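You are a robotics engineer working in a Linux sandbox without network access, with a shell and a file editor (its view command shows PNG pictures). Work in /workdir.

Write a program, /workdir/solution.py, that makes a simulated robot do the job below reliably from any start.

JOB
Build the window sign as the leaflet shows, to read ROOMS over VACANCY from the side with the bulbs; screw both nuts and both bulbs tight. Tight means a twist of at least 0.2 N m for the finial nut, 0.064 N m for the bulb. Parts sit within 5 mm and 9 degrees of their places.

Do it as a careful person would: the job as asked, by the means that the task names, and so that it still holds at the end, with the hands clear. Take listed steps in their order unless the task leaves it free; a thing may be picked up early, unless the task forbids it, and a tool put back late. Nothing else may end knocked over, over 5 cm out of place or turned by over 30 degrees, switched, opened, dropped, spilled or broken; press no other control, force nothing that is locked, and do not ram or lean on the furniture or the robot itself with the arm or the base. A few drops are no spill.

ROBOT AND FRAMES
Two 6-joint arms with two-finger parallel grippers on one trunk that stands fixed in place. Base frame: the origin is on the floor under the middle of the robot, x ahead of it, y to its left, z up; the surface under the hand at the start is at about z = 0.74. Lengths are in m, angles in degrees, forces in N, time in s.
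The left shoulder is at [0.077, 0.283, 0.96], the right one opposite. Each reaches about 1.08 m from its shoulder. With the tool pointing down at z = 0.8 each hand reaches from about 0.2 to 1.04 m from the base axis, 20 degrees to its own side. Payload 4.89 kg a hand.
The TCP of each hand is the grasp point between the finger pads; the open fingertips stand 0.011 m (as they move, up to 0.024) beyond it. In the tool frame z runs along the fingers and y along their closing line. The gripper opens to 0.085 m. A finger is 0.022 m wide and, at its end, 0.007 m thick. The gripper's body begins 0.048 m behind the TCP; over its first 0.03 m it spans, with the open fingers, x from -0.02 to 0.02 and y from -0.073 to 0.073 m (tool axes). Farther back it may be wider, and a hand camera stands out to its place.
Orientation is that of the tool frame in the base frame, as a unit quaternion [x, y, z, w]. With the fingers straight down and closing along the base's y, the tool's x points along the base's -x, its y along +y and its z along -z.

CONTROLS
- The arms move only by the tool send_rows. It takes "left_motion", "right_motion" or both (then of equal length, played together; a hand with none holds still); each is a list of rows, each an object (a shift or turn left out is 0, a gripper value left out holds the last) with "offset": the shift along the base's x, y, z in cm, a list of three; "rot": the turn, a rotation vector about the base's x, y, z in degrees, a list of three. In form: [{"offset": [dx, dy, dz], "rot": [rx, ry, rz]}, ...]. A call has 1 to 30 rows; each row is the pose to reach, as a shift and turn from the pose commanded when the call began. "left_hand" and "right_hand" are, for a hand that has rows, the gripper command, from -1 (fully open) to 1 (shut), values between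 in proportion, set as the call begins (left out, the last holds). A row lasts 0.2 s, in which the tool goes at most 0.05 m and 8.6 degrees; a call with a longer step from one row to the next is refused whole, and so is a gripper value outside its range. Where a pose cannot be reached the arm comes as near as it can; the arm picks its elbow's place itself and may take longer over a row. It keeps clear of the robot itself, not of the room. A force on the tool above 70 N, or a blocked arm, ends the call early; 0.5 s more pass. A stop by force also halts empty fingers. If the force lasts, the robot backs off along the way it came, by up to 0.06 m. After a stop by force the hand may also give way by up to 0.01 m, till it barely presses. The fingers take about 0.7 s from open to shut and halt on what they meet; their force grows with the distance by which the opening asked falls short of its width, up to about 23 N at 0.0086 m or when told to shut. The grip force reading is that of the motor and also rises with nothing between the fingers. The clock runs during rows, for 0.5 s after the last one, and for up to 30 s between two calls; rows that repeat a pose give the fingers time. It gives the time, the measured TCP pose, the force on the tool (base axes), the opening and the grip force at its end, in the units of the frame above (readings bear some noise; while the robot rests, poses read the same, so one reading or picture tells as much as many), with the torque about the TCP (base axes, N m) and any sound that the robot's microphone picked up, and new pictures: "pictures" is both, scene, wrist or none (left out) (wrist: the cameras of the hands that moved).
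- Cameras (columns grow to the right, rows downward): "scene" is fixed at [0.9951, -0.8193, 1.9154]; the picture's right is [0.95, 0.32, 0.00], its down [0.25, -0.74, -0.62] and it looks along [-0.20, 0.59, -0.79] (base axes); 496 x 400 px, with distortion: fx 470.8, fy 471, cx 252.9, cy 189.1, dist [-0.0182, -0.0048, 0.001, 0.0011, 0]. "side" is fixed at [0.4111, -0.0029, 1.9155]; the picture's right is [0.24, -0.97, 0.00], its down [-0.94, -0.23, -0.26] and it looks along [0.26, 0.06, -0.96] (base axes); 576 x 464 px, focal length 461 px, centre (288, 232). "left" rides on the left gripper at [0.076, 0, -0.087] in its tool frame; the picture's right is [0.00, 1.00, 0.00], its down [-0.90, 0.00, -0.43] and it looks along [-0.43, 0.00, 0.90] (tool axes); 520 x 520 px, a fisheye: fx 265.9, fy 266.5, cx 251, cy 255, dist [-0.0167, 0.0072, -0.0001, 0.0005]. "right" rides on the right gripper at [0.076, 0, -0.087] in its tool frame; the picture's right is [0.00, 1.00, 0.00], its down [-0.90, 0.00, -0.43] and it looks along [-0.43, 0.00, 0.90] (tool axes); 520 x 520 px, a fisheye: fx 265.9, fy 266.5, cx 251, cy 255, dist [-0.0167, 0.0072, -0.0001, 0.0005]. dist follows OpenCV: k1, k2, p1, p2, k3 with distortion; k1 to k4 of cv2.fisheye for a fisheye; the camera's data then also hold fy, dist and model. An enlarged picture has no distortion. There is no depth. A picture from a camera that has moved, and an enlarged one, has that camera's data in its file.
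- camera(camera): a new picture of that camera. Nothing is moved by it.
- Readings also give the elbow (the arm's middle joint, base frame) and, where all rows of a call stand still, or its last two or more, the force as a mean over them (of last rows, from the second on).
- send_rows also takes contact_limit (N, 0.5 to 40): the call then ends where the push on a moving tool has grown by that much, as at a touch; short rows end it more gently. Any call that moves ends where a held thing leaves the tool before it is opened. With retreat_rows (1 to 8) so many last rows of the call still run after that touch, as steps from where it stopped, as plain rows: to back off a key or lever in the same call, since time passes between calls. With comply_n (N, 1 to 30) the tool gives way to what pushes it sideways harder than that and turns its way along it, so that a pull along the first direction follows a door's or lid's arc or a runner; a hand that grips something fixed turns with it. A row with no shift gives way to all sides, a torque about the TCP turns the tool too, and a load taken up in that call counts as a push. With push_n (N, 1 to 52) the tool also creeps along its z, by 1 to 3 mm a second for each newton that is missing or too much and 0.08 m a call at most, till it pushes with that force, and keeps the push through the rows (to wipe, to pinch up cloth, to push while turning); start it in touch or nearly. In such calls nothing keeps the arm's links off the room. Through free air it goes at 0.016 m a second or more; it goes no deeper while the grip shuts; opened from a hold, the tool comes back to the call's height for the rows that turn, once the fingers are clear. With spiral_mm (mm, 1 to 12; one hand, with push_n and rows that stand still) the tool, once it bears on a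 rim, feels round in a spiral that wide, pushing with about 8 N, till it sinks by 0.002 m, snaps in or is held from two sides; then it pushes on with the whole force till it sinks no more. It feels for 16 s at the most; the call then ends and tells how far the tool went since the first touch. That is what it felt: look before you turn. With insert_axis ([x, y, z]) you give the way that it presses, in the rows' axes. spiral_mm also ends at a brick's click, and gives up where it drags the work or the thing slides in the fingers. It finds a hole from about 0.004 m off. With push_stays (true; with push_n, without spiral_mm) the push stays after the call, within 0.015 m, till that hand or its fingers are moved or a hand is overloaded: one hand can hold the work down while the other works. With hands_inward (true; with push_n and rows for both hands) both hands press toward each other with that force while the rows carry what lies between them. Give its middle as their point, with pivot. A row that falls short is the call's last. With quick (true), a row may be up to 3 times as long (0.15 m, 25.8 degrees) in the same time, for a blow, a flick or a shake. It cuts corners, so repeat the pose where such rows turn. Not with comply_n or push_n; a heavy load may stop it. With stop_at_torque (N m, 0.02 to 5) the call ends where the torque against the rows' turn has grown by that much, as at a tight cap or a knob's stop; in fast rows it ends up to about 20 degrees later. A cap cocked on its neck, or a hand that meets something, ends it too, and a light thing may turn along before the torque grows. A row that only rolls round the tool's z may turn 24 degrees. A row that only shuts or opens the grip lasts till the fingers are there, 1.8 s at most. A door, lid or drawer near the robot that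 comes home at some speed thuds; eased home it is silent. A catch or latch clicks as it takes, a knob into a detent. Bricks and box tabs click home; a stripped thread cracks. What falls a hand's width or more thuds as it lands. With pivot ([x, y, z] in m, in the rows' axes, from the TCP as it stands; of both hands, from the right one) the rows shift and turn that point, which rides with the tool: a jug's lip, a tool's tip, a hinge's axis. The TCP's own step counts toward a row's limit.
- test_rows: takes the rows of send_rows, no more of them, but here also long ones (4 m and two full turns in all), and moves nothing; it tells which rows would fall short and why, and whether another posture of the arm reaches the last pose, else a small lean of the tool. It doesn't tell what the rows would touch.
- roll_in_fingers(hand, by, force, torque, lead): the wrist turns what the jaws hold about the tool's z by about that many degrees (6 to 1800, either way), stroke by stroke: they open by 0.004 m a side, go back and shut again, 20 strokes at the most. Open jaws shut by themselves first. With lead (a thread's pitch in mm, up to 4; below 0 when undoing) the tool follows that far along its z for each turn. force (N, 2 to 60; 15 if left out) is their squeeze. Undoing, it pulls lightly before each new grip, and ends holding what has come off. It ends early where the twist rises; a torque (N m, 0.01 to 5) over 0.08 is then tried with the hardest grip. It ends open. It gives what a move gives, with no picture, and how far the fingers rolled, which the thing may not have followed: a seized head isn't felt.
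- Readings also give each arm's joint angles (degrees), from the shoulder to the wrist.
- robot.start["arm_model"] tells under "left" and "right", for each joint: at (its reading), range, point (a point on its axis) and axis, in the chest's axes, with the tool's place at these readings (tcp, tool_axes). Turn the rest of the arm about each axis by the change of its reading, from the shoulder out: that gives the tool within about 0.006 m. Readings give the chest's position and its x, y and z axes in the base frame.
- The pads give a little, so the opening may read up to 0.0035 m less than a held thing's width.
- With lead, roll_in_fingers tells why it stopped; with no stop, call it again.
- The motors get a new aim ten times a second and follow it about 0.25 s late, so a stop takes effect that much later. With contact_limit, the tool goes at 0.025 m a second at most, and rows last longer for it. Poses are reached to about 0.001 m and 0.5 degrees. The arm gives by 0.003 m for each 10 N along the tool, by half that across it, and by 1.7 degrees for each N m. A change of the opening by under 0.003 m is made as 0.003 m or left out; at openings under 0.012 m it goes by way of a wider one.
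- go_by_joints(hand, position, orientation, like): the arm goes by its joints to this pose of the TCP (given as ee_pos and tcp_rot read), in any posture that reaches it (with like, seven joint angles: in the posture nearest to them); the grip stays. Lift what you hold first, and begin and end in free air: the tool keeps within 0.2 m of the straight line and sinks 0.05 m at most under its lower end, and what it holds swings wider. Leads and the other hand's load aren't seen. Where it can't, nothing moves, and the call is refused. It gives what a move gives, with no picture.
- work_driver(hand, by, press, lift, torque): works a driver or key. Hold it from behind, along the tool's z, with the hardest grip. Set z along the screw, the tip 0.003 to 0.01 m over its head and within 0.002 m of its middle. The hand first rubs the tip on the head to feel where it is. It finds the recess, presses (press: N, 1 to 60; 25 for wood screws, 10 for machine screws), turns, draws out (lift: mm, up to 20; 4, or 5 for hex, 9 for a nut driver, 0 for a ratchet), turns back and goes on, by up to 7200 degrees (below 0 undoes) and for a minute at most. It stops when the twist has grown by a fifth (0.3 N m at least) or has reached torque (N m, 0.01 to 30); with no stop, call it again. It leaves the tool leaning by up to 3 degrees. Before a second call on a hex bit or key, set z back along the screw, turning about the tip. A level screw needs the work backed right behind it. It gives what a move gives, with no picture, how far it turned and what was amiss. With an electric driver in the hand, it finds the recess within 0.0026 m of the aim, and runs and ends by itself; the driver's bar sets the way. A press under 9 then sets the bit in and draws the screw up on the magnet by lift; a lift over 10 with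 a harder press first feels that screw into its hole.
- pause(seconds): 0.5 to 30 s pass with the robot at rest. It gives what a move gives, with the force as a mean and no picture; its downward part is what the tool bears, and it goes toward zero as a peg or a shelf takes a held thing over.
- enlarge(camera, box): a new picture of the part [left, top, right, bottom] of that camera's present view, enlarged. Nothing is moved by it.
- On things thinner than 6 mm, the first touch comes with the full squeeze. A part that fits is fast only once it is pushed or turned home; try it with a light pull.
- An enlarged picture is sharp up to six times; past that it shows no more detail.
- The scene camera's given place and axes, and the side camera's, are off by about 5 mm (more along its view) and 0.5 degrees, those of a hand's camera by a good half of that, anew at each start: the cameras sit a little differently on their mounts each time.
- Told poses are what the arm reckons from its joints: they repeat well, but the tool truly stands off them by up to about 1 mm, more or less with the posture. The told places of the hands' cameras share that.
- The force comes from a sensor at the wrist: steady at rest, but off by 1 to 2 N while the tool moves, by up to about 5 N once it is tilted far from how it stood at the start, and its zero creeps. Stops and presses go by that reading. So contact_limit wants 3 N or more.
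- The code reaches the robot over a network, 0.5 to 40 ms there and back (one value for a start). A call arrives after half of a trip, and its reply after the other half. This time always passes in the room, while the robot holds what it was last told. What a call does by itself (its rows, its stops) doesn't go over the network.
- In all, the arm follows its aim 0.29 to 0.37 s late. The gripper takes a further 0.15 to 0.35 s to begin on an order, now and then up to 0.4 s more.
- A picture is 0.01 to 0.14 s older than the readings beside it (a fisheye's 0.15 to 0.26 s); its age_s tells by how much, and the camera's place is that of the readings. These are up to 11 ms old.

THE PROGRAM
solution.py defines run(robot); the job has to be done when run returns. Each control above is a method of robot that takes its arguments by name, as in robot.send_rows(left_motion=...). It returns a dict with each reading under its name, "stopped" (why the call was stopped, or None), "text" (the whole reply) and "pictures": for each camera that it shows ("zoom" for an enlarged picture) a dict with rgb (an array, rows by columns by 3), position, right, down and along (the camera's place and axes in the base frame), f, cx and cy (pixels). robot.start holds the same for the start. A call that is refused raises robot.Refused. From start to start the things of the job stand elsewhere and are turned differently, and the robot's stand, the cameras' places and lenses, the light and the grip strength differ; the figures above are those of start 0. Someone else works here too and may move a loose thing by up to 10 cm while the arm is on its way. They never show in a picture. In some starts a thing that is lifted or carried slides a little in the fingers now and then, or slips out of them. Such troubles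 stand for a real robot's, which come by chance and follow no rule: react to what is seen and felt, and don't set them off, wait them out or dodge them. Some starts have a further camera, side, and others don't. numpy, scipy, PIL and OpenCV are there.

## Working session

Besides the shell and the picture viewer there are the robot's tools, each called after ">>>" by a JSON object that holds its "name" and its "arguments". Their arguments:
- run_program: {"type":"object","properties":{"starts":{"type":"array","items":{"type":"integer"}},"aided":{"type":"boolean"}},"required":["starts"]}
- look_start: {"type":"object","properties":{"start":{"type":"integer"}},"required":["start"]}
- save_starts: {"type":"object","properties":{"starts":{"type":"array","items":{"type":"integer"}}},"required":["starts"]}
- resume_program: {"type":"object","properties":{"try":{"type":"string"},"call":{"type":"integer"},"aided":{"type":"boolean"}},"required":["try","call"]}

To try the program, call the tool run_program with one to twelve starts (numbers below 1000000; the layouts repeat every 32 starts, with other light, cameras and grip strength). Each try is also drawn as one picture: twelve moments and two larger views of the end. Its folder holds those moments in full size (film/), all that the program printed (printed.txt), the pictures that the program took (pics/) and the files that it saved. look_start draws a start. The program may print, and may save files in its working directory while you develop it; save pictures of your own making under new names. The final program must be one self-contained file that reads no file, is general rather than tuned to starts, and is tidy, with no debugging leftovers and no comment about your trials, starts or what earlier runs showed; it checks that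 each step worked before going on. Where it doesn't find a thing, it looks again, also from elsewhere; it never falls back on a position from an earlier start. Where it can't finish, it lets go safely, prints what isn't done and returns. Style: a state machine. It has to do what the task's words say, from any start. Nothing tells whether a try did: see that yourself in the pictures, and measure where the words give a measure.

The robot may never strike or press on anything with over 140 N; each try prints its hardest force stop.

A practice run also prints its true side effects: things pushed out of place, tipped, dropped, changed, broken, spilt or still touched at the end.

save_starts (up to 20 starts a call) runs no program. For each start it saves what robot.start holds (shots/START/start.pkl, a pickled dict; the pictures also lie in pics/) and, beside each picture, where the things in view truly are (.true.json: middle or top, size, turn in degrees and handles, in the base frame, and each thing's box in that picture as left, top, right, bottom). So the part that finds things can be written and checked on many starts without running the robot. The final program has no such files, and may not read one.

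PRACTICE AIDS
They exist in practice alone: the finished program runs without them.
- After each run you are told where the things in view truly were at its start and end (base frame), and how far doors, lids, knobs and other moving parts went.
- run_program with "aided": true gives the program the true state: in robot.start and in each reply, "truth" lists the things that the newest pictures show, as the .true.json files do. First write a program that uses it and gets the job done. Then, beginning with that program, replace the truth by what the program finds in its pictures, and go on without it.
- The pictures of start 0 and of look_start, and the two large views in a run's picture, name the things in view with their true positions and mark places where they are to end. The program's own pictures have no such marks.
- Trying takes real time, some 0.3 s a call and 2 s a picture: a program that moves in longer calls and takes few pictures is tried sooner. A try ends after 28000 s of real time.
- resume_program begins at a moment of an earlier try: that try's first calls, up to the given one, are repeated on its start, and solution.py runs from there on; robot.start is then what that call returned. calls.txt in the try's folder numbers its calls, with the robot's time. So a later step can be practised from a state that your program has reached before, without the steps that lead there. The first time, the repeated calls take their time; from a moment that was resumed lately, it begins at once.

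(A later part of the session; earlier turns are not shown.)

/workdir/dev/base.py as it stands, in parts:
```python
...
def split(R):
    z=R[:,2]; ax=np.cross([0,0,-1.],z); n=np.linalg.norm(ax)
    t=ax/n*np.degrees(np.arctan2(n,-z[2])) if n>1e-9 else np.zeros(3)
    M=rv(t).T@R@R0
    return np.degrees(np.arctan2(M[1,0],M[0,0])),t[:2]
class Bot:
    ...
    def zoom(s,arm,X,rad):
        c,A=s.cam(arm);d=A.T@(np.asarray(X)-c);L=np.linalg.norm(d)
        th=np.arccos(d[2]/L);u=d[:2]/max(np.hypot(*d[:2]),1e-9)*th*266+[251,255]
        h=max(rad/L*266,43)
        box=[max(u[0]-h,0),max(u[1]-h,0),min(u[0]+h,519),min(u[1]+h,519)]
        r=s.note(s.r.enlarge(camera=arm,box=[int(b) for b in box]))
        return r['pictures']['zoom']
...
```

>>> {"name": "run_program", "arguments": {"starts": [257,259,260,262,264,265,272,280]}}

```text
start 257: the program ran to its end; ended at 1888 s after 735 calls; force stops 0; side effects: none; picture: runs/048_start257/film.png
truly, at the start (base frame, m): sign foot middle [0.735, 0.077, 0.803], turned -89.0 degrees; letter v tile middle [0.858, 0.446, 0.772], turned 94.0 degrees; letter a tile middle [0.912, 0.205, 0.772], turned -165.0 degrees; letter c tile middle [0.763, 0.54, 0.772], turned -171.0 degrees; letter a tile middle [0.686, 0.373, 0.772], turned -175.0 degrees; letter n tile middle [0.555, 0.302, 0.772], turned -110.0 degrees; letter c tile middle [0.506, 0.093, 0.772], turned -66.0 degrees; letter y tile middle [0.913, 0.481, 0.772], turned -78.0 degrees; top rail middle [0.603, 0.013, 0.75], turned -80.0 degrees; rooms board middle [0.885, -0.224, 0.786], turned -116.0 degrees; pillar middle [0.533, -0.344, 0.773], turned -147.0 degrees; pillar middle [0.702, -0.229, 0.773], turned -152.0 degrees; finial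 nut middle [0.537, -0.22, 0.754], turned 28.0 degrees; bulb middle [0.86, -0.412, 0.752], turned 91.0 degrees; finial nut middle [0.58, -0.295, 0.754], turned -173.0 degrees; bulb middle [0.789, -0.313, 0.752], turned 41.0 degrees
truly, at the end (base frame, m): sign foot middle [0.734, 0.077, 0.803], turned -89.0 degrees; letter v tile middle [0.749, 0.212, 0.8], turned -89.0 degrees; letter a tile middle [0.753, 0.078, 0.8], turned -89.0 degrees; letter c tile middle [0.751, 0.123, 0.8], turned -89.0 degrees; letter a tile middle [0.751, 0.167, 0.8], turned -89.0 degrees; letter n tile middle [0.753, 0.033, 0.8], turned -89.0 degrees; letter c tile middle [0.755, -0.012, 0.8], turned -89.0 degrees; letter y tile middle [0.756, -0.058, 0.8], turned -89.0 degrees; top rail middle [0.754, 0.077, 0.844], turned -89.0 degrees; rooms board middle [0.754, 0.076, 0.883], turned -89.0 degrees; pillar middle [0.758, -0.105, 0.801], turned -55.0 degrees; pillar middle [0.749, 0.259, 0.801], turned -154.0 degrees; finial nut middle [0.758, -0.105, 0.868], turned 43.0 degrees; bulb middle [0.697, 0.258, 0.794], turned -158.0 degrees; finial nut middle [0.749, 0.259, 0.868], turned -140.0 degrees; bulb middle [0.706, -0.106, 0.794], turned -155.0 degrees
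The sign is built.

start 259: the program ran to its end; ended at 1933 s after 776 calls; force stops 0; side effects: none; picture: runs/048_start259/film.png
truly, at the start (base frame, m): sign foot middle [0.793, -0.078, 0.803], turned -94.0 degrees; letter v tile middle [0.842, 0.404, 0.772], turned 125.0 degrees; letter a tile middle [0.69, 0.193, 0.772], turned -9.0 degrees; letter c tile middle [0.683, 0.24, 0.772], turned 157.0 degrees; letter a tile middle [0.963, 0.069, 0.772], turned -135.0 degrees; letter n tile middle [0.86, 0.317, 0.772], turned -90.0 degrees; letter c tile middle [0.899, 0.105, 0.772], turned 112.0 degrees; letter y tile middle [0.699, 0.354, 0.772], turned 164.0 degrees; top rail middle [0.541, -0.17, 0.75], turned 90.0 degrees; rooms board middle [0.821, -0.422, 0.786], turned -96.0 degrees; pillar middle [0.904, -0.37, 0.773], turned 158.0 degrees; pillar middle [0.609, -0.392, 0.773], turned -25.0 degrees; finial nut middle [0.659, -0.147, 0.754], turned -66.0 degrees; bulb middle [0.625, -0.212, 0.752], turned 106.0 degrees; finial nut middle [0.667, -0.01, 0.754], turned -58.0 degrees; bulb middle [0.716, -0.384, 0.752], turned -175.0 degrees
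truly, at the end (base frame, m): sign foot middle [0.792, -0.078, 0.803], turned -94.0 degrees; letter v tile middle [0.822, 0.055, 0.8], turned -94.0 degrees; letter a tile middle [0.819, 0.01, 0.8], turned -94.0 degrees; letter c tile middle [0.815, -0.035, 0.8], turned -94.0 degrees; letter a tile middle [0.811, -0.08, 0.8], turned -95.0 degrees; letter n tile middle [0.809, -0.124, 0.8], turned -95.0 degrees; letter c tile middle [0.805, -0.169, 0.8], turned -95.0 degrees; letter y tile middle [0.801, -0.214, 0.8], turned -95.0 degrees; top rail middle [0.812, -0.079, 0.844], turned 86.0 degrees; rooms board middle [0.812, -0.079, 0.883], turned -94.0 degrees; pillar middle [0.826, 0.101, 0.801], turned 109.0 degrees; pillar middle [0.798, -0.261, 0.801], turned 42.0 degrees; finial nut middle [0.798, -0.261, 0.868], turned -95.0 degrees; bulb middle [0.746, -0.257, 0.794], turned 123.0 degrees; finial nut middle [0.827, 0.102, 0.868], turned -85.0 degrees; bulb middle [0.775, 0.106, 0.794], turned -64.0 degrees
set_down: stopped in row 12 (left hand): the held thing left the tool; the commanded pose is now the measured one
The sign is built.

start 260: the program ran to its end; ended at 1962 s after 784 calls; force stops 0; side effects: none; picture: runs/048_start260/film.png
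truly, at the start (base frame, m): sign foot middle [0.771, 0.01, 0.803], turned -90.0 degrees; letter v tile middle [0.878, 0.211, 0.772], turned 12.0 degrees; letter a tile middle [0.53, 0.308, 0.772], turned 162.0 degrees; letter c tile middle [0.671, 0.134, 0.772], turned 18.0 degrees; letter a tile middle [0.706, 0.524, 0.772], turned -18.0 degrees; letter n tile middle [0.627, 0.555, 0.772], turned -26.0 degrees; letter c tile middle [0.908, 0.441, 0.772], turned 163.0 degrees; letter y tile middle [0.603, 0.156, 0.772], turned -179.0 degrees; top rail middle [0.533, 0.049, 0.75], turned -87.0 degrees; rooms board middle [0.868, -0.347, 0.786], turned -104.0 degrees; pillar middle [0.524, -0.422, 0.773], turned 174.0 degrees; pillar middle [0.569, -0.252, 0.773], turned 135.0 degrees; finial nut middle [0.63, -0.301, 0.754], turned -46.0 degrees; bulb middle [0.712, -0.563, 0.752], turned 50.0 degrees; finial nut middle [0.578, -0.314, 0.754], turned 104.0 degrees; bulb middle [0.774, -0.287, 0.752], turned 148.0 degrees
truly, at the end (base frame, m): sign foot middle [0.77, 0.01, 0.803], turned -91.0 degrees; letter v tile middle [0.791, 0.145, 0.8], turned -90.0 degrees; letter a tile middle [0.791, 0.1, 0.8], turned -91.0 degrees; letter c tile middle [0.789, 0.055, 0.8], turned -91.0 degrees; letter a tile middle [0.79, 0.009, 0.8], turned -91.0 degrees; letter n tile middle [0.789, -0.035, 0.8], turned -91.0 degrees; letter c tile middle [0.788, -0.079, 0.8], turned -90.0 degrees; letter y tile middle [0.789, -0.124, 0.8], turned -91.0 degrees; top rail middle [0.79, 0.011, 0.844], turned -91.0 degrees; rooms board middle [0.789, 0.01, 0.883], turned -91.0 degrees; pillar middle [0.789, -0.172, 0.801], turned -96.0 degrees; pillar middle [0.791, 0.192, 0.801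], turned 103.0 degrees; finial nut middle [0.792, 0.192, 0.868], turned -48.0 degrees; bulb middle [0.736, -0.171, 0.794], turned 120.0 degrees; finial nut middle [0.788, -0.172, 0.868], turned 96.0 degrees; bulb middle [0.74, 0.193, 0.794], turned 179.0 degrees
pick: the nut is not where it was
The sign is built.

start 262: the program ran to its end; ended at 1845 s after 717 calls; force stops 0; side effects: none; picture: runs/048_start262/film.png
truly, at the start (base frame, m): sign foot middle [0.839, -0.058, 0.803], turned -93.0 degrees; letter v tile middle [0.727, 0.167, 0.772], turned 22.0 degrees; letter a tile middle [0.738, 0.043, 0.772], turned 127.0 degrees; letter c tile middle [0.596, 0.342, 0.772], turned 46.0 degrees; letter a tile middle [0.719, 0.443, 0.772], turned -120.0 degrees; letter n tile middle [0.747, 0.329, 0.772], turned 129.0 degrees; letter c tile middle [0.677, 0.045, 0.772], turned -85.0 degrees; letter y tile middle [0.582, 0.459, 0.772], turned 163.0 degrees; top rail middle [0.601, -0.09, 0.75], turned -91.0 degrees; rooms board middle [0.869, -0.43, 0.786], turned -86.0 degrees; pillar middle [0.668, -0.194, 0.773], turned -41.0 degrees; pillar middle [0.581, -0.385, 0.773], turned -116.0 degrees; finial nut middle [0.708, -0.313, 0.754], turned -136.0 degrees; bulb middle [0.615, -0.523, 0.752], turned -69.0 degrees; finial nut middle [1.041, -0.315, 0.754], turned -55.0 degrees; bulb middle [0.656, -0.38, 0.752], turned -153.0 degrees
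truly, at the end (base frame, m): sign foot middle [0.839, -0.058, 0.803], turned -93.0 degrees; letter v tile middle [0.865, 0.076, 0.8], turned -93.0 degrees; letter a tile middle [0.858, -0.058, 0.8], turned -93.0 degrees; letter c tile middle [0.861, -0.013, 0.8], turned -93.0 degrees; letter a tile middle [0.863, 0.032, 0.8], turned -93.0 degrees; letter n tile middle [0.856, -0.103, 0.8], turned -93.0 degrees; letter c tile middle [0.854, -0.148, 0.8], turned -92.0 degrees; letter y tile middle [0.851, -0.193, 0.8], turned -93.0 degrees; top rail middle [0.859, -0.059, 0.844], turned 87.0 degrees; rooms board middle [0.859, -0.059, 0.883], turned -93.0 degrees; pillar middle [0.869, 0.123, 0.801], turned -99.0 degrees; pillar middle [0.849, -0.24, 0.801], turned -24.0 degrees; finial nut middle [0.85, -0.24, 0.868], turned -141.0 degrees; bulb middle [0.816, 0.126, 0.794], turned -151.0 degrees; finial nut middle [0.868, 0.123, 0.868], turned -37.0 degrees; bulb middle [0.798, -0.238, 0.794], turned 119.0 degrees
The sign is built.

start 264: the program ran to its end; ended at 1951 s after 760 calls; force stops 0; side effects: none; picture: runs/048_start264/film.png
truly, at the start (base frame, m): sign foot middle [0.808, -0.136, 0.803], turned -91.0 degrees; letter v tile middle [0.604, -0.077, 0.772], turned -118.0 degrees; letter a tile middle [0.679, 0.303, 0.772], turned -75.0 degrees; letter c tile middle [0.689, 0.194, 0.772], turned -10.0 degrees; letter a tile middle [0.865, 0.294, 0.772], turned -79.0 degrees; letter n tile middle [0.536, 0.307, 0.772], turned -7.0 degrees; letter c tile middle [0.896, 0.193, 0.772], turned 67.0 degrees; letter y tile middle [0.662, 0.409, 0.772], turned 16.0 degrees; top rail middle [0.539, -0.123, 0.75], turned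 -93.0 degrees; rooms board middle [0.94, -0.5, 0.786], turned -106.0 degrees; pillar middle [0.598, -0.161, 0.773], turned -177.0 degrees; pillar middle [0.596, -0.36, 0.773], turned 115.0 degrees; finial nut middle [0.655, -0.629, 0.754], turned 47.0 degrees; bulb middle [0.694, -0.322, 0.752], turned -38.0 degrees; finial nut middle [0.518, -0.359, 0.754], turned -6.0 degrees; bulb middle [0.823, -0.453, 0.752], turned -147.0 degrees
truly, at the end (base frame, m): sign foot middle [0.808, -0.136, 0.803], turned -92.0 degrees; letter v tile middle [0.83, -0.002, 0.8], turned -91.0 degrees; letter a tile middle [0.829, -0.047, 0.8], turned -91.0 degrees; letter c tile middle [0.824, -0.227, 0.8], turned -91.0 degrees; letter a tile middle [0.827, -0.137, 0.8], turned -92.0 degrees; letter n tile middle [0.826, -0.182, 0.8], turned -91.0 degrees; letter c tile middle [0.828, -0.092, 0.8], turned -91.0 degrees; letter y tile middle [0.823, -0.272, 0.8], turned -92.0 degrees; top rail middle [0.828, -0.137, 0.844], turned -91.0 degrees; rooms board middle [0.828, -0.137, 0.883], turned -92.0 degrees; pillar middle [0.832, 0.045, 0.801], turned 123.0 degrees; pillar middle [0.823, -0.319, 0.801], turned 31.0 degrees; finial nut middle [0.832, 0.045, 0.868], turned -28.0 degrees; bulb middle [0.771, -0.317, 0.794], turned 110.0 degrees; finial nut middle [0.823, -0.319, 0.868], turned -23.0 degrees; bulb middle [0.78, 0.047, 0.794], turned 174.0 degrees
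The sign is built.

start 265: the program ran to its end; ended at 1855 s after 726 calls; force stops 0; side effects: none; picture: runs/048_start265/film.png
truly, at the start (base frame, m): sign foot middle [0.692, 0.009, 0.803], turned -94.0 degrees; letter v tile middle [0.805, 0.101, 0.772], turned -24.0 degrees; letter a tile middle [0.794, 0.204, 0.772], turned -79.0 degrees; letter c tile middle [0.507, 0.542, 0.772], turned -143.0 degrees; letter a tile middle [0.464, 0.288, 0.772], turned 135.0 degrees; letter n tile middle [0.584, 0.05, 0.772], turned 168.0 degrees; letter c tile middle [0.485, 0.439, 0.772], turned -67.0 degrees; letter y tile middle [0.595, 0.495, 0.772], turned 75.0 degrees; top rail middle [0.511, -0.073, 0.75], turned -96.0 degrees; rooms board middle [0.857, -0.341, 0.786], turned -80.0 degrees; pillar middle [0.51, -0.343, 0.773], turned -52.0 degrees; pillar middle [0.691, -0.415, 0.773], turned 70.0 degrees; finial nut middle [0.681, -0.252, 0.754], turned 50.0 degrees; bulb middle [0.558, -0.518, 0.752], turned -85.0 degrees; finial nut middle [0.496, -0.457, 0.754], turned 134.0 degrees; bulb middle [0.639, -0.504, 0.752], turned -106.0 degrees
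truly, at the end (base frame, m): sign foot middle [0.691, 0.009, 0.803], turned -94.0 degrees; letter v tile middle [0.719, 0.142, 0.8], turned -94.0 degrees; letter a tile middle [0.71, 0.008, 0.8], turned -94.0 degrees; letter c tile middle [0.713, 0.053, 0.8], turned -94.0 degrees; letter a tile middle [0.716, 0.097, 0.8], turned -94.0 degrees; letter n tile middle [0.707, -0.036, 0.8], turned -94.0 degrees; letter c tile middle [0.703, -0.082, 0.8], turned -94.0 degrees; letter y tile middle [0.701, -0.127, 0.8], turned -94.0 degrees; top rail middle [0.71, 0.009, 0.844], turned -94.0 degrees; rooms board middle [0.71, 0.008, 0.883], turned -94.0 degrees; pillar middle [0.723, 0.189, 0.801], turned -88.0 degrees; pillar middle [0.698, -0.173, 0.801], turned 170.0 degrees; finial nut middle [0.723, 0.189, 0.868], turned -27.0 degrees; bulb middle [0.672, 0.193, 0.794], turned -125.0 degrees; finial nut middle [0.698, -0.174, 0.868], turned 144.0 degrees; bulb middle [0.646, -0.17, 0.794], turned -142.0 degrees
pick: the nut is not where it was
The sign is built.

start 272: the program ran to its end; ended at 1972 s after 759 calls; force stops 0; side effects: none; picture: runs/048_start272/film.png
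truly, at the start (base frame, m): sign foot middle [0.723, -0.133, 0.803], turned -90.0 degrees; letter v tile middle [0.836, 0.163, 0.772], turned 102.0 degrees; letter a tile middle [0.795, 0.238, 0.772], turned -143.0 degrees; letter c tile middle [0.598, 0.003, 0.772], turned -135.0 degrees; letter a tile middle [0.602, -0.068, 0.772], turned 130.0 degrees; letter n tile middle [0.825, -0.031, 0.772], turned -107.0 degrees; letter c tile middle [0.66, 0.196, 0.772], turned 126.0 degrees; letter y tile middle [0.476, -0.149, 0.772], turned -68.0 degrees; top rail middle [0.533, -0.121, 0.75], turned -88.0 degrees; rooms board middle [0.816, -0.508, 0.786], turned -63.0 degrees; pillar middle [0.678, -0.539, 0.773], turned -129.0 degrees; pillar middle [0.644, -0.495, 0.773], turned 150.0 degrees; finial nut middle [0.904, -0.316, 0.754], turned -44.0 degrees; bulb middle [0.563, -0.443, 0.752], turned 90.0 degrees; finial nut middle [0.608, -0.305, 0.754], turned -84.0 degrees; bulb middle [0.54, -0.384, 0.752], turned -87.0 degrees
truly, at the end (base frame, m): sign foot middle [0.722, -0.133, 0.803], turned -90.0 degrees; letter v tile middle [0.741, 0.002, 0.8], turned -90.0 degrees; letter a tile middle [0.742, -0.133, 0.8], turned -90.0 degrees; letter c tile middle [0.742, -0.088, 0.8], turned -90.0 degrees; letter a tile middle [0.741, -0.042, 0.8], turned -90.0 degrees; letter n tile middle [0.741, -0.177, 0.8], turned -90.0 degrees; letter c tile middle [0.742, -0.222, 0.8], turned -90.0 degrees; letter y tile middle [0.742, -0.268, 0.8], turned -90.0 degrees; top rail middle [0.743, -0.133, 0.844], turned -90.0 degrees; rooms board middle [0.743, -0.132, 0.883], turned -90.0 degrees; pillar middle [0.743, -0.315, 0.801], turned 167.0 degrees; pillar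 middle [0.742, 0.049, 0.801], turned -99.0 degrees; finial nut middle [0.742, 0.049, 0.868], turned -30.0 degrees; bulb middle [0.69, 0.049, 0.794], turned 150.0 degrees; finial nut middle [0.743, -0.315, 0.868], turned -95.0 degrees; bulb middle [0.691, -0.315, 0.794], turned -138.0 degrees
The sign is built.

start 280: the program ran to its end; ended at 1991 s after 766 calls; force stops 0; side effects: none; picture: runs/048_start280/film.png
truly, at the start (base frame, m): sign foot middle [0.818, 0.01, 0.803], turned -90.0 degrees; letter v tile middle [0.89, 0.312, 0.772], turned 133.0 degrees; letter a tile middle [0.594, 0.301, 0.772], turned -76.0 degrees; letter c tile middle [0.717, 0.424, 0.747], turned 174.0 degrees; letter a tile middle [0.952, 0.231, 0.772], turned -31.0 degrees; letter n tile middle [0.702, 0.222, 0.772], turned -170.0 degrees; letter c tile middle [0.583, 0.411, 0.772], turned 79.0 degrees; letter y tile middle [0.585, 0.176, 0.772], turned -12.0 degrees; top rail middle [0.636, -0.065, 0.75], turned 88.0 degrees; rooms board middle [0.805, -0.379, 0.786], turned -81.0 degrees; pillar middle [1.036, -0.274, 0.773], turned -114.0 degrees; pillar middle [0.716, -0.069, 0.773], turned -34.0 degrees; finial nut middle [0.929, -0.05, 0.754], turned -177.0 degrees; bulb middle [0.63, -0.326, 0.752], turned -9.0 degrees; finial nut middle [0.762, -0.232, 0.754], turned 36.0 degrees; bulb middle [0.68, -0.473, 0.752], turned 49.0 degrees
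truly, at the end (base frame, m): sign foot middle [0.818, 0.01, 0.803], turned -90.0 degrees; letter v tile middle [0.836, 0.144, 0.8], turned -91.0 degrees; letter a tile middle [0.837, 0.009, 0.8], turned -90.0 degrees; letter c tile middle [0.837, -0.081, 0.8], turned -90.0 degrees; letter a tile middle [0.837, 0.099, 0.8], turned -90.0 degrees; letter n tile middle [0.837, -0.036, 0.8], turned -90.0 degrees; letter c tile middle [0.837, 0.055, 0.8], turned -90.0 degrees; letter y tile middle [0.837, -0.125, 0.8], turned -90.0 degrees; top rail middle [0.838, 0.009, 0.844], turned 90.0 degrees; rooms board middle [0.837, 0.009, 0.883], turned -89.0 degrees; pillar middle [0.836, 0.192, 0.801], turned -87.0 degrees; pillar middle [0.838, -0.172, 0.801], turned 2.0 degrees; finial nut middle [0.838, -0.172, 0.868], turned -2.0 degrees; bulb middle [0.785, 0.192, 0.794], turned -73.0 degrees; finial nut middle [0.837, 0.192, 0.868], turned 101.0 degrees; bulb middle [0.786, -0.172, 0.794], turned 134.0 degrees
The sign is built.
```

```bash
cd /workdir && cp solution.py keep/final_v2.py && md5sum solution.py
```

```text
5660cd49056e29213b120e31bb4f660e  solution.py
```

>>> {"name": "run_program", "arguments": {"starts": [26,27,28,29,30,31]}}

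```text
start 26: the program ran to its end; ended at 2009 s after 788 calls; force stops 0; side effects: none; picture: runs/049_start26/film.png
truly, at the start (base frame, m): sign foot middle [0.846, -0.035, 0.803], turned -96.0 degrees; letter v tile middle [0.721, 0.146, 0.772], turned 102.0 degrees; letter a tile middle [0.749, 0.336, 0.772], turned 51.0 degrees; letter c tile middle [0.602, 0.315, 0.772], turned 129.0 degrees; letter a tile middle [0.933, 0.214, 0.772], turned 109.0 degrees; letter n tile middle [0.657, 0.031, 0.772], turned 89.0 degrees; letter c tile middle [0.653, -0.189, 0.772], turned -41.0 degrees; letter y tile middle [0.908, 0.398, 0.772], turned -154.0 degrees; top rail middle [0.579, 0.017, 0.75], turned 90.0 degrees; rooms board middle [0.889, -0.413, 0.786], turned -86.0 degrees; pillar middle [0.65, -0.503, 0.773], turned -2.0 degrees; pillar middle [0.619, -0.305, 0.773], turned 174.0 degrees; finial nut middle [0.733, -0.183, 0.754], turned -65.0 degrees; bulb middle [0.705, -0.248, 0.752], turned -91.0 degrees; finial nut middle [0.662, -0.372, 0.754], turned 101.0 degrees; bulb middle [0.815, -0.452, 0.752], turned -26.0 degrees
truly, at the end (base frame, m): sign foot middle [0.845, -0.035, 0.803], turned -96.0 degrees; letter v tile middle [0.877, 0.097, 0.8], turned -96.0 degrees; letter a tile middle [0.873, 0.052, 0.8], turned -96.0 degrees; letter c tile middle [0.869, 0.008, 0.8], turned -96.0 degrees; letter a tile middle [0.864, -0.037, 0.8], turned -95.0 degrees; letter n tile middle [0.859, -0.083, 0.8], turned -96.0 degrees; letter c tile middle [0.855, -0.127, 0.8], turned -96.0 degrees; top rail middle [0.864, -0.037, 0.844], turned -96.0 degrees; rooms board middle [0.864, -0.037, 0.883], turned -96.0 degrees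; pillar middle [0.883, 0.143, 0.801], turned -85.0 degrees; pillar middle [0.846, -0.218, 0.801], turned -97.0 degrees; finial nut middle [0.883, 0.144, 0.868], turned -54.0 degrees; bulb middle [0.794, -0.213, 0.794], turned -177.0 degrees; finial nut middle [0.846, -0.218, 0.868], turned 98.0 degrees; bulb middle [0.831, 0.149, 0.794], turned -124.0 degrees
The sign is built.

start 27: the program ran to its end; ended at 2008 s after 765 calls; force stops 0; side effects: none; picture: runs/049_start27/film.png
truly, at the start (base frame, m): sign foot middle [0.833, -0.079, 0.803], turned -89.0 degrees; letter v tile middle [0.682, -0.008, 0.772], turned -81.0 degrees; letter a tile middle [0.957, 0.129, 0.772], turned 63.0 degrees; letter c tile middle [0.592, 0.176, 0.772], turned 63.0 degrees; letter a tile middle [0.696, 0.395, 0.772], turned -14.0 degrees; letter n tile middle [0.746, 0.23, 0.772], turned -176.0 degrees; letter c tile middle [0.739, 0.103, 0.772], turned -50.0 degrees; letter y tile middle [0.89, 0.159, 0.772], turned -20.0 degrees; top rail middle [0.628, -0.066, 0.75], turned -90.0 degrees; rooms board middle [0.841, -0.449, 0.786], turned -91.0 degrees; pillar middle [0.68, -0.078, 0.773], turned 123.0 degrees; pillar middle [1.019, -0.313, 0.773], turned -86.0 degrees; finial nut middle [0.729, -0.328, 0.754], turned -38.0 degrees; bulb middle [0.555, -0.207, 0.752], turned 138.0 degrees; finial nut middle [0.677, -0.263, 0.754], turned -6.0 degrees; bulb middle [0.608, -0.56, 0.752], turned -177.0 degrees
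truly, at the end (base frame, m): sign foot middle [0.832, -0.079, 0.803], turned -89.0 degrees; letter v tile middle [0.848, 0.056, 0.8], turned -89.0 degrees; letter a tile middle [0.851, -0.078, 0.8], turned -89.0 degrees; letter c tile middle [0.853, -0.169, 0.8], turned -89.0 degrees; letter a tile middle [0.85, 0.012, 0.8], turned -89.0 degrees; letter n tile middle [0.853, -0.124, 0.8], turned -89.0 degrees; letter c tile middle [0.851, -0.033, 0.8], turned -89.0 degrees; letter y tile middle [0.854, -0.214, 0.8], turned -89.0 degrees; top rail middle [0.852, -0.078, 0.844], turned -89.0 degrees; rooms board middle [0.852, -0.078, 0.883], turned -89.0 degrees; pillar middle [0.849, 0.103, 0.801], turned 86.0 degrees; pillar middle [0.856, -0.261, 0.801], turned -36.0 degrees; finial nut middle [0.848, 0.104, 0.868], turned -28.0 degrees; bulb middle [0.804, -0.261, 0.794], turned 119.0 degrees; finial nut middle [0.856, -0.26, 0.868], turned -32.0 degrees; bulb middle [0.796, 0.103, 0.794], turned -140.0 degrees
The sign is built.

start 28: the program ran to its end; ended at 1872 s after 724 calls; force stops 0; side effects: none; picture: runs/049_start28/film.png
truly, at the start (base frame, m): sign foot middle [0.774, -0.1, 0.803], turned -92.0 degrees; letter v tile middle [0.721, 0.182, 0.76], turned -69.0 degrees; letter a tile middle [0.866, 0.321, 0.772], turned 125.0 degrees; letter c tile middle [0.549, 0.199, 0.772], turned -94.0 degrees; letter a tile middle [0.76, 0.425, 0.772], turned -107.0 degrees; letter n tile middle [0.651, -0.135, 0.772], turned -19.0 degrees; letter c tile middle [0.688, 0.24, 0.772], turned -141.0 degrees; letter y tile middle [0.885, 0.022, 0.772], turned -137.0 degrees; top rail middle [0.548, -0.041, 0.75], turned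 -90.0 degrees; rooms board middle [0.801, -0.441, 0.786], turned -61.0 degrees; pillar middle [0.804, -0.582, 0.773], turned 23.0 degrees; pillar middle [0.545, -0.453, 0.773], turned 167.0 degrees; finial nut middle [0.591, -0.558, 0.754], turned -64.0 degrees; bulb middle [0.69, -0.403, 0.752], turned 84.0 degrees; finial nut middle [0.676, -0.331, 0.754], turned -99.0 degrees; bulb middle [0.65, -0.225, 0.752], turned 126.0 degrees
truly, at the end (base frame, m): sign foot middle [0.774, -0.1, 0.803], turned -92.0 degrees; letter v tile middle [0.797, 0.035, 0.8], turned -92.0 degrees; letter a tile middle [0.793, -0.1, 0.8], turned -92.0 degrees; letter c tile middle [0.794, -0.055, 0.8], turned -91.0 degrees; letter a tile middle [0.795, -0.01, 0.8], turned -92.0 degrees; letter n tile middle [0.792, -0.146, 0.8], turned -92.0 degrees; letter c tile middle [0.791, -0.19, 0.8], turned -92.0 degrees; letter y tile middle [0.789, -0.235, 0.8], turned -91.0 degrees; top rail middle [0.794, -0.1, 0.844], turned -91.0 degrees; rooms board middle [0.794, -0.1, 0.883], turned -91.0 degrees; pillar middle [0.798, 0.081, 0.801], turned -44.0 degrees; pillar middle [0.789, -0.282, 0.801], turned 132.0 degrees; finial nut middle [0.789, -0.282, 0.868], turned -29.0 degrees; bulb middle [0.747, 0.083, 0.794], turned 171.0 degrees; finial nut middle [0.799, 0.082, 0.868], turned 9.0 degrees; bulb middle [0.737, -0.281, 0.794], turned 111.0 degrees
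The sign is built.

start 29: the program ran to its end; ended at 1978 s after 762 calls; force stops 0; side effects: none; picture: runs/049_start29/film.png
truly, at the start (base frame, m): sign foot middle [0.718, -0.14, 0.803], turned -90.0 degrees; letter v tile middle [0.896, 0.319, 0.772], turned 118.0 degrees; letter a tile middle [0.72, 0.429, 0.772], turned 104.0 degrees; letter c tile middle [0.822, 0.176, 0.772], turned 74.0 degrees; letter a tile middle [0.833, -0.051, 0.772], turned -45.0 degrees; letter n tile middle [0.86, 0.043, 0.772], turned 12.0 degrees; letter c tile middle [0.861, 0.261, 0.772], turned -102.0 degrees; letter y tile middle [0.595, -0.037, 0.772], turned -77.0 degrees; top rail middle [0.52, -0.162, 0.75], turned -95.0 degrees; rooms board middle [0.772, -0.498, 0.786], turned -76.0 degrees; pillar middle [0.692, -0.4, 0.773], turned -78.0 degrees; pillar middle [0.495, -0.396, 0.773], turned -80.0 degrees; finial nut middle [0.571, -0.41, 0.754], turned 95.0 degrees; bulb middle [0.483, -0.462, 0.752], turned -43.0 degrees; finial nut middle [0.862, -0.314, 0.754], turned 88.0 degrees; bulb middle [0.496, -0.547, 0.752], turned 141.0 degrees
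truly, at the end (base frame, m): sign foot middle [0.717, -0.14, 0.803], turned -90.0 degrees; letter v tile middle [0.737, -0.005, 0.8], turned -90.0 degrees; letter a tile middle [0.737, -0.141, 0.8], turned -90.0 degrees; letter c tile middle [0.736, -0.095, 0.8], turned -90.0 degrees; letter a tile middle [0.736, -0.051, 0.8], turned -90.0 degrees; letter n tile middle [0.736, -0.186, 0.8], turned -90.0 degrees; letter c tile middle [0.737, -0.23, 0.8], turned -90.0 degrees; letter y tile middle [0.737, -0.275, 0.8], turned -90.0 degrees; top rail middle [0.737, -0.14, 0.844], turned -90.0 degrees; rooms board middle [0.737, -0.14, 0.883], turned -90.0 degrees; pillar middle [0.738, -0.322, 0.801], turned 11.0 degrees; pillar middle [0.737, 0.042, 0.801], turned -2.0 degrees; finial nut middle [0.737, -0.322, 0.868], turned 81.0 degrees; bulb middle [0.685, -0.322, 0.794], turned -61.0 degrees; finial nut middle [0.737, 0.042, 0.868], turned 53.0 degrees; bulb middle [0.685, 0.042, 0.794], turned 140.0 degrees
The sign is built.

start 30: the program ran to its end; ended at 1952 s after 747 calls; force stops 0; side effects: none; picture: runs/049_start30/film.png
truly, at the start (base frame, m): sign foot middle [0.811, -0.092, 0.803], turned -88.0 degrees; letter v tile middle [0.615, 0.058, 0.772], turned 41.0 degrees; letter a tile middle [0.603, 0.133, 0.772], turned -140.0 degrees; letter c tile middle [0.948, 0.15, 0.772], turned 2.0 degrees; letter a tile middle [0.66, -0.031, 0.772], turned 72.0 degrees; letter n tile middle [0.662, 0.408, 0.772], turned 159.0 degrees; letter c tile middle [0.94, 0.273, 0.772], turned 79.0 degrees; letter y tile middle [0.592, 0.24, 0.772], turned 165.0 degrees; top rail middle [0.578, -0.331, 0.75], turned 86.0 degrees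; rooms board middle [0.962, -0.303, 0.786], turned -86.0 degrees; pillar middle [0.642, -0.096, 0.773], turned 27.0 degrees; pillar middle [0.748, -0.364, 0.773], turned 47.0 degrees; finial nut middle [0.702, -0.107, 0.754], turned 89.0 degrees; bulb middle [0.652, -0.326, 0.752], turned -96.0 degrees; finial nut middle [0.8, -0.409, 0.754], turned -103.0 degrees; bulb middle [0.883, -0.46, 0.752], turned 162.0 degrees
truly, at the end (base frame, m): sign foot middle [0.811, -0.092, 0.803], turned -88.0 degrees; letter v tile middle [0.825, 0.043, 0.8], turned -88.0 degrees; letter a tile middle [0.826, -0.001, 0.8], turned -88.0 degrees; letter c tile middle [0.828, -0.047, 0.8], turned -88.0 degrees; letter a tile middle [0.83, -0.091, 0.8], turned -88.0 degrees; letter n tile middle [0.831, -0.136, 0.8], turned -89.0 degrees; letter c tile middle [0.833, -0.182, 0.8], turned -88.0 degrees; letter y tile middle [0.836, -0.226, 0.8], turned -88.0 degrees; top rail middle [0.83, -0.091, 0.844], turned -88.0 degrees; rooms board middle [0.83, -0.091, 0.883], turned -88.0 degrees; pillar middle [0.838, -0.273, 0.801], turned 95.0 degrees; pillar middle [0.823, 0.091, 0.801], turned -62.0 degrees; finial nut middle [0.838, -0.273, 0.868], turned 47.0 degrees; bulb middle [0.786, -0.275, 0.794], turned -161.0 degrees; finial nut middle [0.823, 0.091, 0.868], turned 152.0 degrees; bulb middle [0.771, 0.089, 0.794], turned 154.0 degrees
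The sign is built.

start 31: the program ran to its end; ended at 1994 s after 782 calls; force stops 0; side effects: none; picture: runs/049_start31/film.png
truly, at the start (base frame, m): sign foot middle [0.817, -0.134, 0.803], turned -85.0 degrees; letter v tile middle [0.766, 0.161, 0.772], turned -81.0 degrees; letter a tile middle [1.054, 0.042, 0.772], turned -105.0 degrees; letter c tile middle [0.935, 0.112, 0.772], turned -107.0 degrees; letter a tile middle [0.593, 0.265, 0.772], turned 14.0 degrees; letter n tile middle [0.697, -0.034, 0.772], turned -156.0 degrees; letter c tile middle [0.596, 0.185, 0.772], turned -81.0 degrees; letter y tile middle [0.94, 0.042, 0.772], turned -78.0 degrees; top rail middle [0.581, -0.098, 0.75], turned -93.0 degrees; rooms board middle [0.872, -0.481, 0.786], turned -90.0 degrees; pillar middle [0.577, -0.36, 0.773], turned 19.0 degrees; pillar middle [0.652, -0.659, 0.773], turned 109.0 degrees; finial nut middle [0.686, -0.092, 0.754], turned -133.0 degrees; bulb middle [0.72, -0.389, 0.752], turned 136.0 degrees; finial nut middle [0.711, -0.302, 0.754], turned 85.0 degrees; bulb middle [0.583, -0.621, 0.752], turned -168.0 degrees
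truly, at the end (base frame, m): sign foot middle [0.816, -0.134, 0.803], turned -85.0 degrees; letter v tile middle [0.823, 0.002, 0.8], turned -85.0 degrees; letter a tile middle [0.827, -0.042, 0.8], turned -85.0 degrees; letter c tile middle [0.844, -0.222, 0.8], turned -85.0 degrees; letter a tile middle [0.836, -0.133, 0.8], turned -85.0 degrees; letter n tile middle [0.84, -0.177, 0.8], turned -85.0 degrees; letter c tile middle [0.831, -0.088, 0.8], turned -85.0 degrees; letter y tile middle [0.848, -0.267, 0.8], turned -85.0 degrees; top rail middle [0.837, -0.132, 0.844], turned -85.0 degrees; rooms board middle [0.837, -0.132, 0.883], turned -85.0 degrees; pillar middle [0.852, -0.314, 0.801], turned -54.0 degrees; pillar middle [0.82, 0.048, 0.801], turned 54.0 degrees; finial nut middle [0.852, -0.314, 0.868], turned -171.0 degrees; bulb middle [0.768, 0.044, 0.794], turned 165.0 degrees; finial nut middle [0.82, 0.049, 0.868], turned -10.0 degrees; bulb middle [0.801, -0.318, 0.794], turned -60.0 degrees
The sign is built.
```

```bash
cd /workdir && python - <<'E'
import cv2,glob,numpy as np,os
fs=sorted(glob.glob('runs/049_start26/pics/*zoom.png'),key=lambda f:int(os.path.basename(f).split('_')[0]))[-6:]
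ims=[]
for f in fs:
    i=cv2.resize(cv2.imread(f),(500,500));cv2.putText(i,os.path.basename(f),(5,18),0,.55,(0,255,255),1);ims.append(i)
cv2.imwrite('/tmp/a.png',np.vstack([np.hstack(ims[:3]),np.hstack(ims[3:])]))
E
```

```text
(no output)
```

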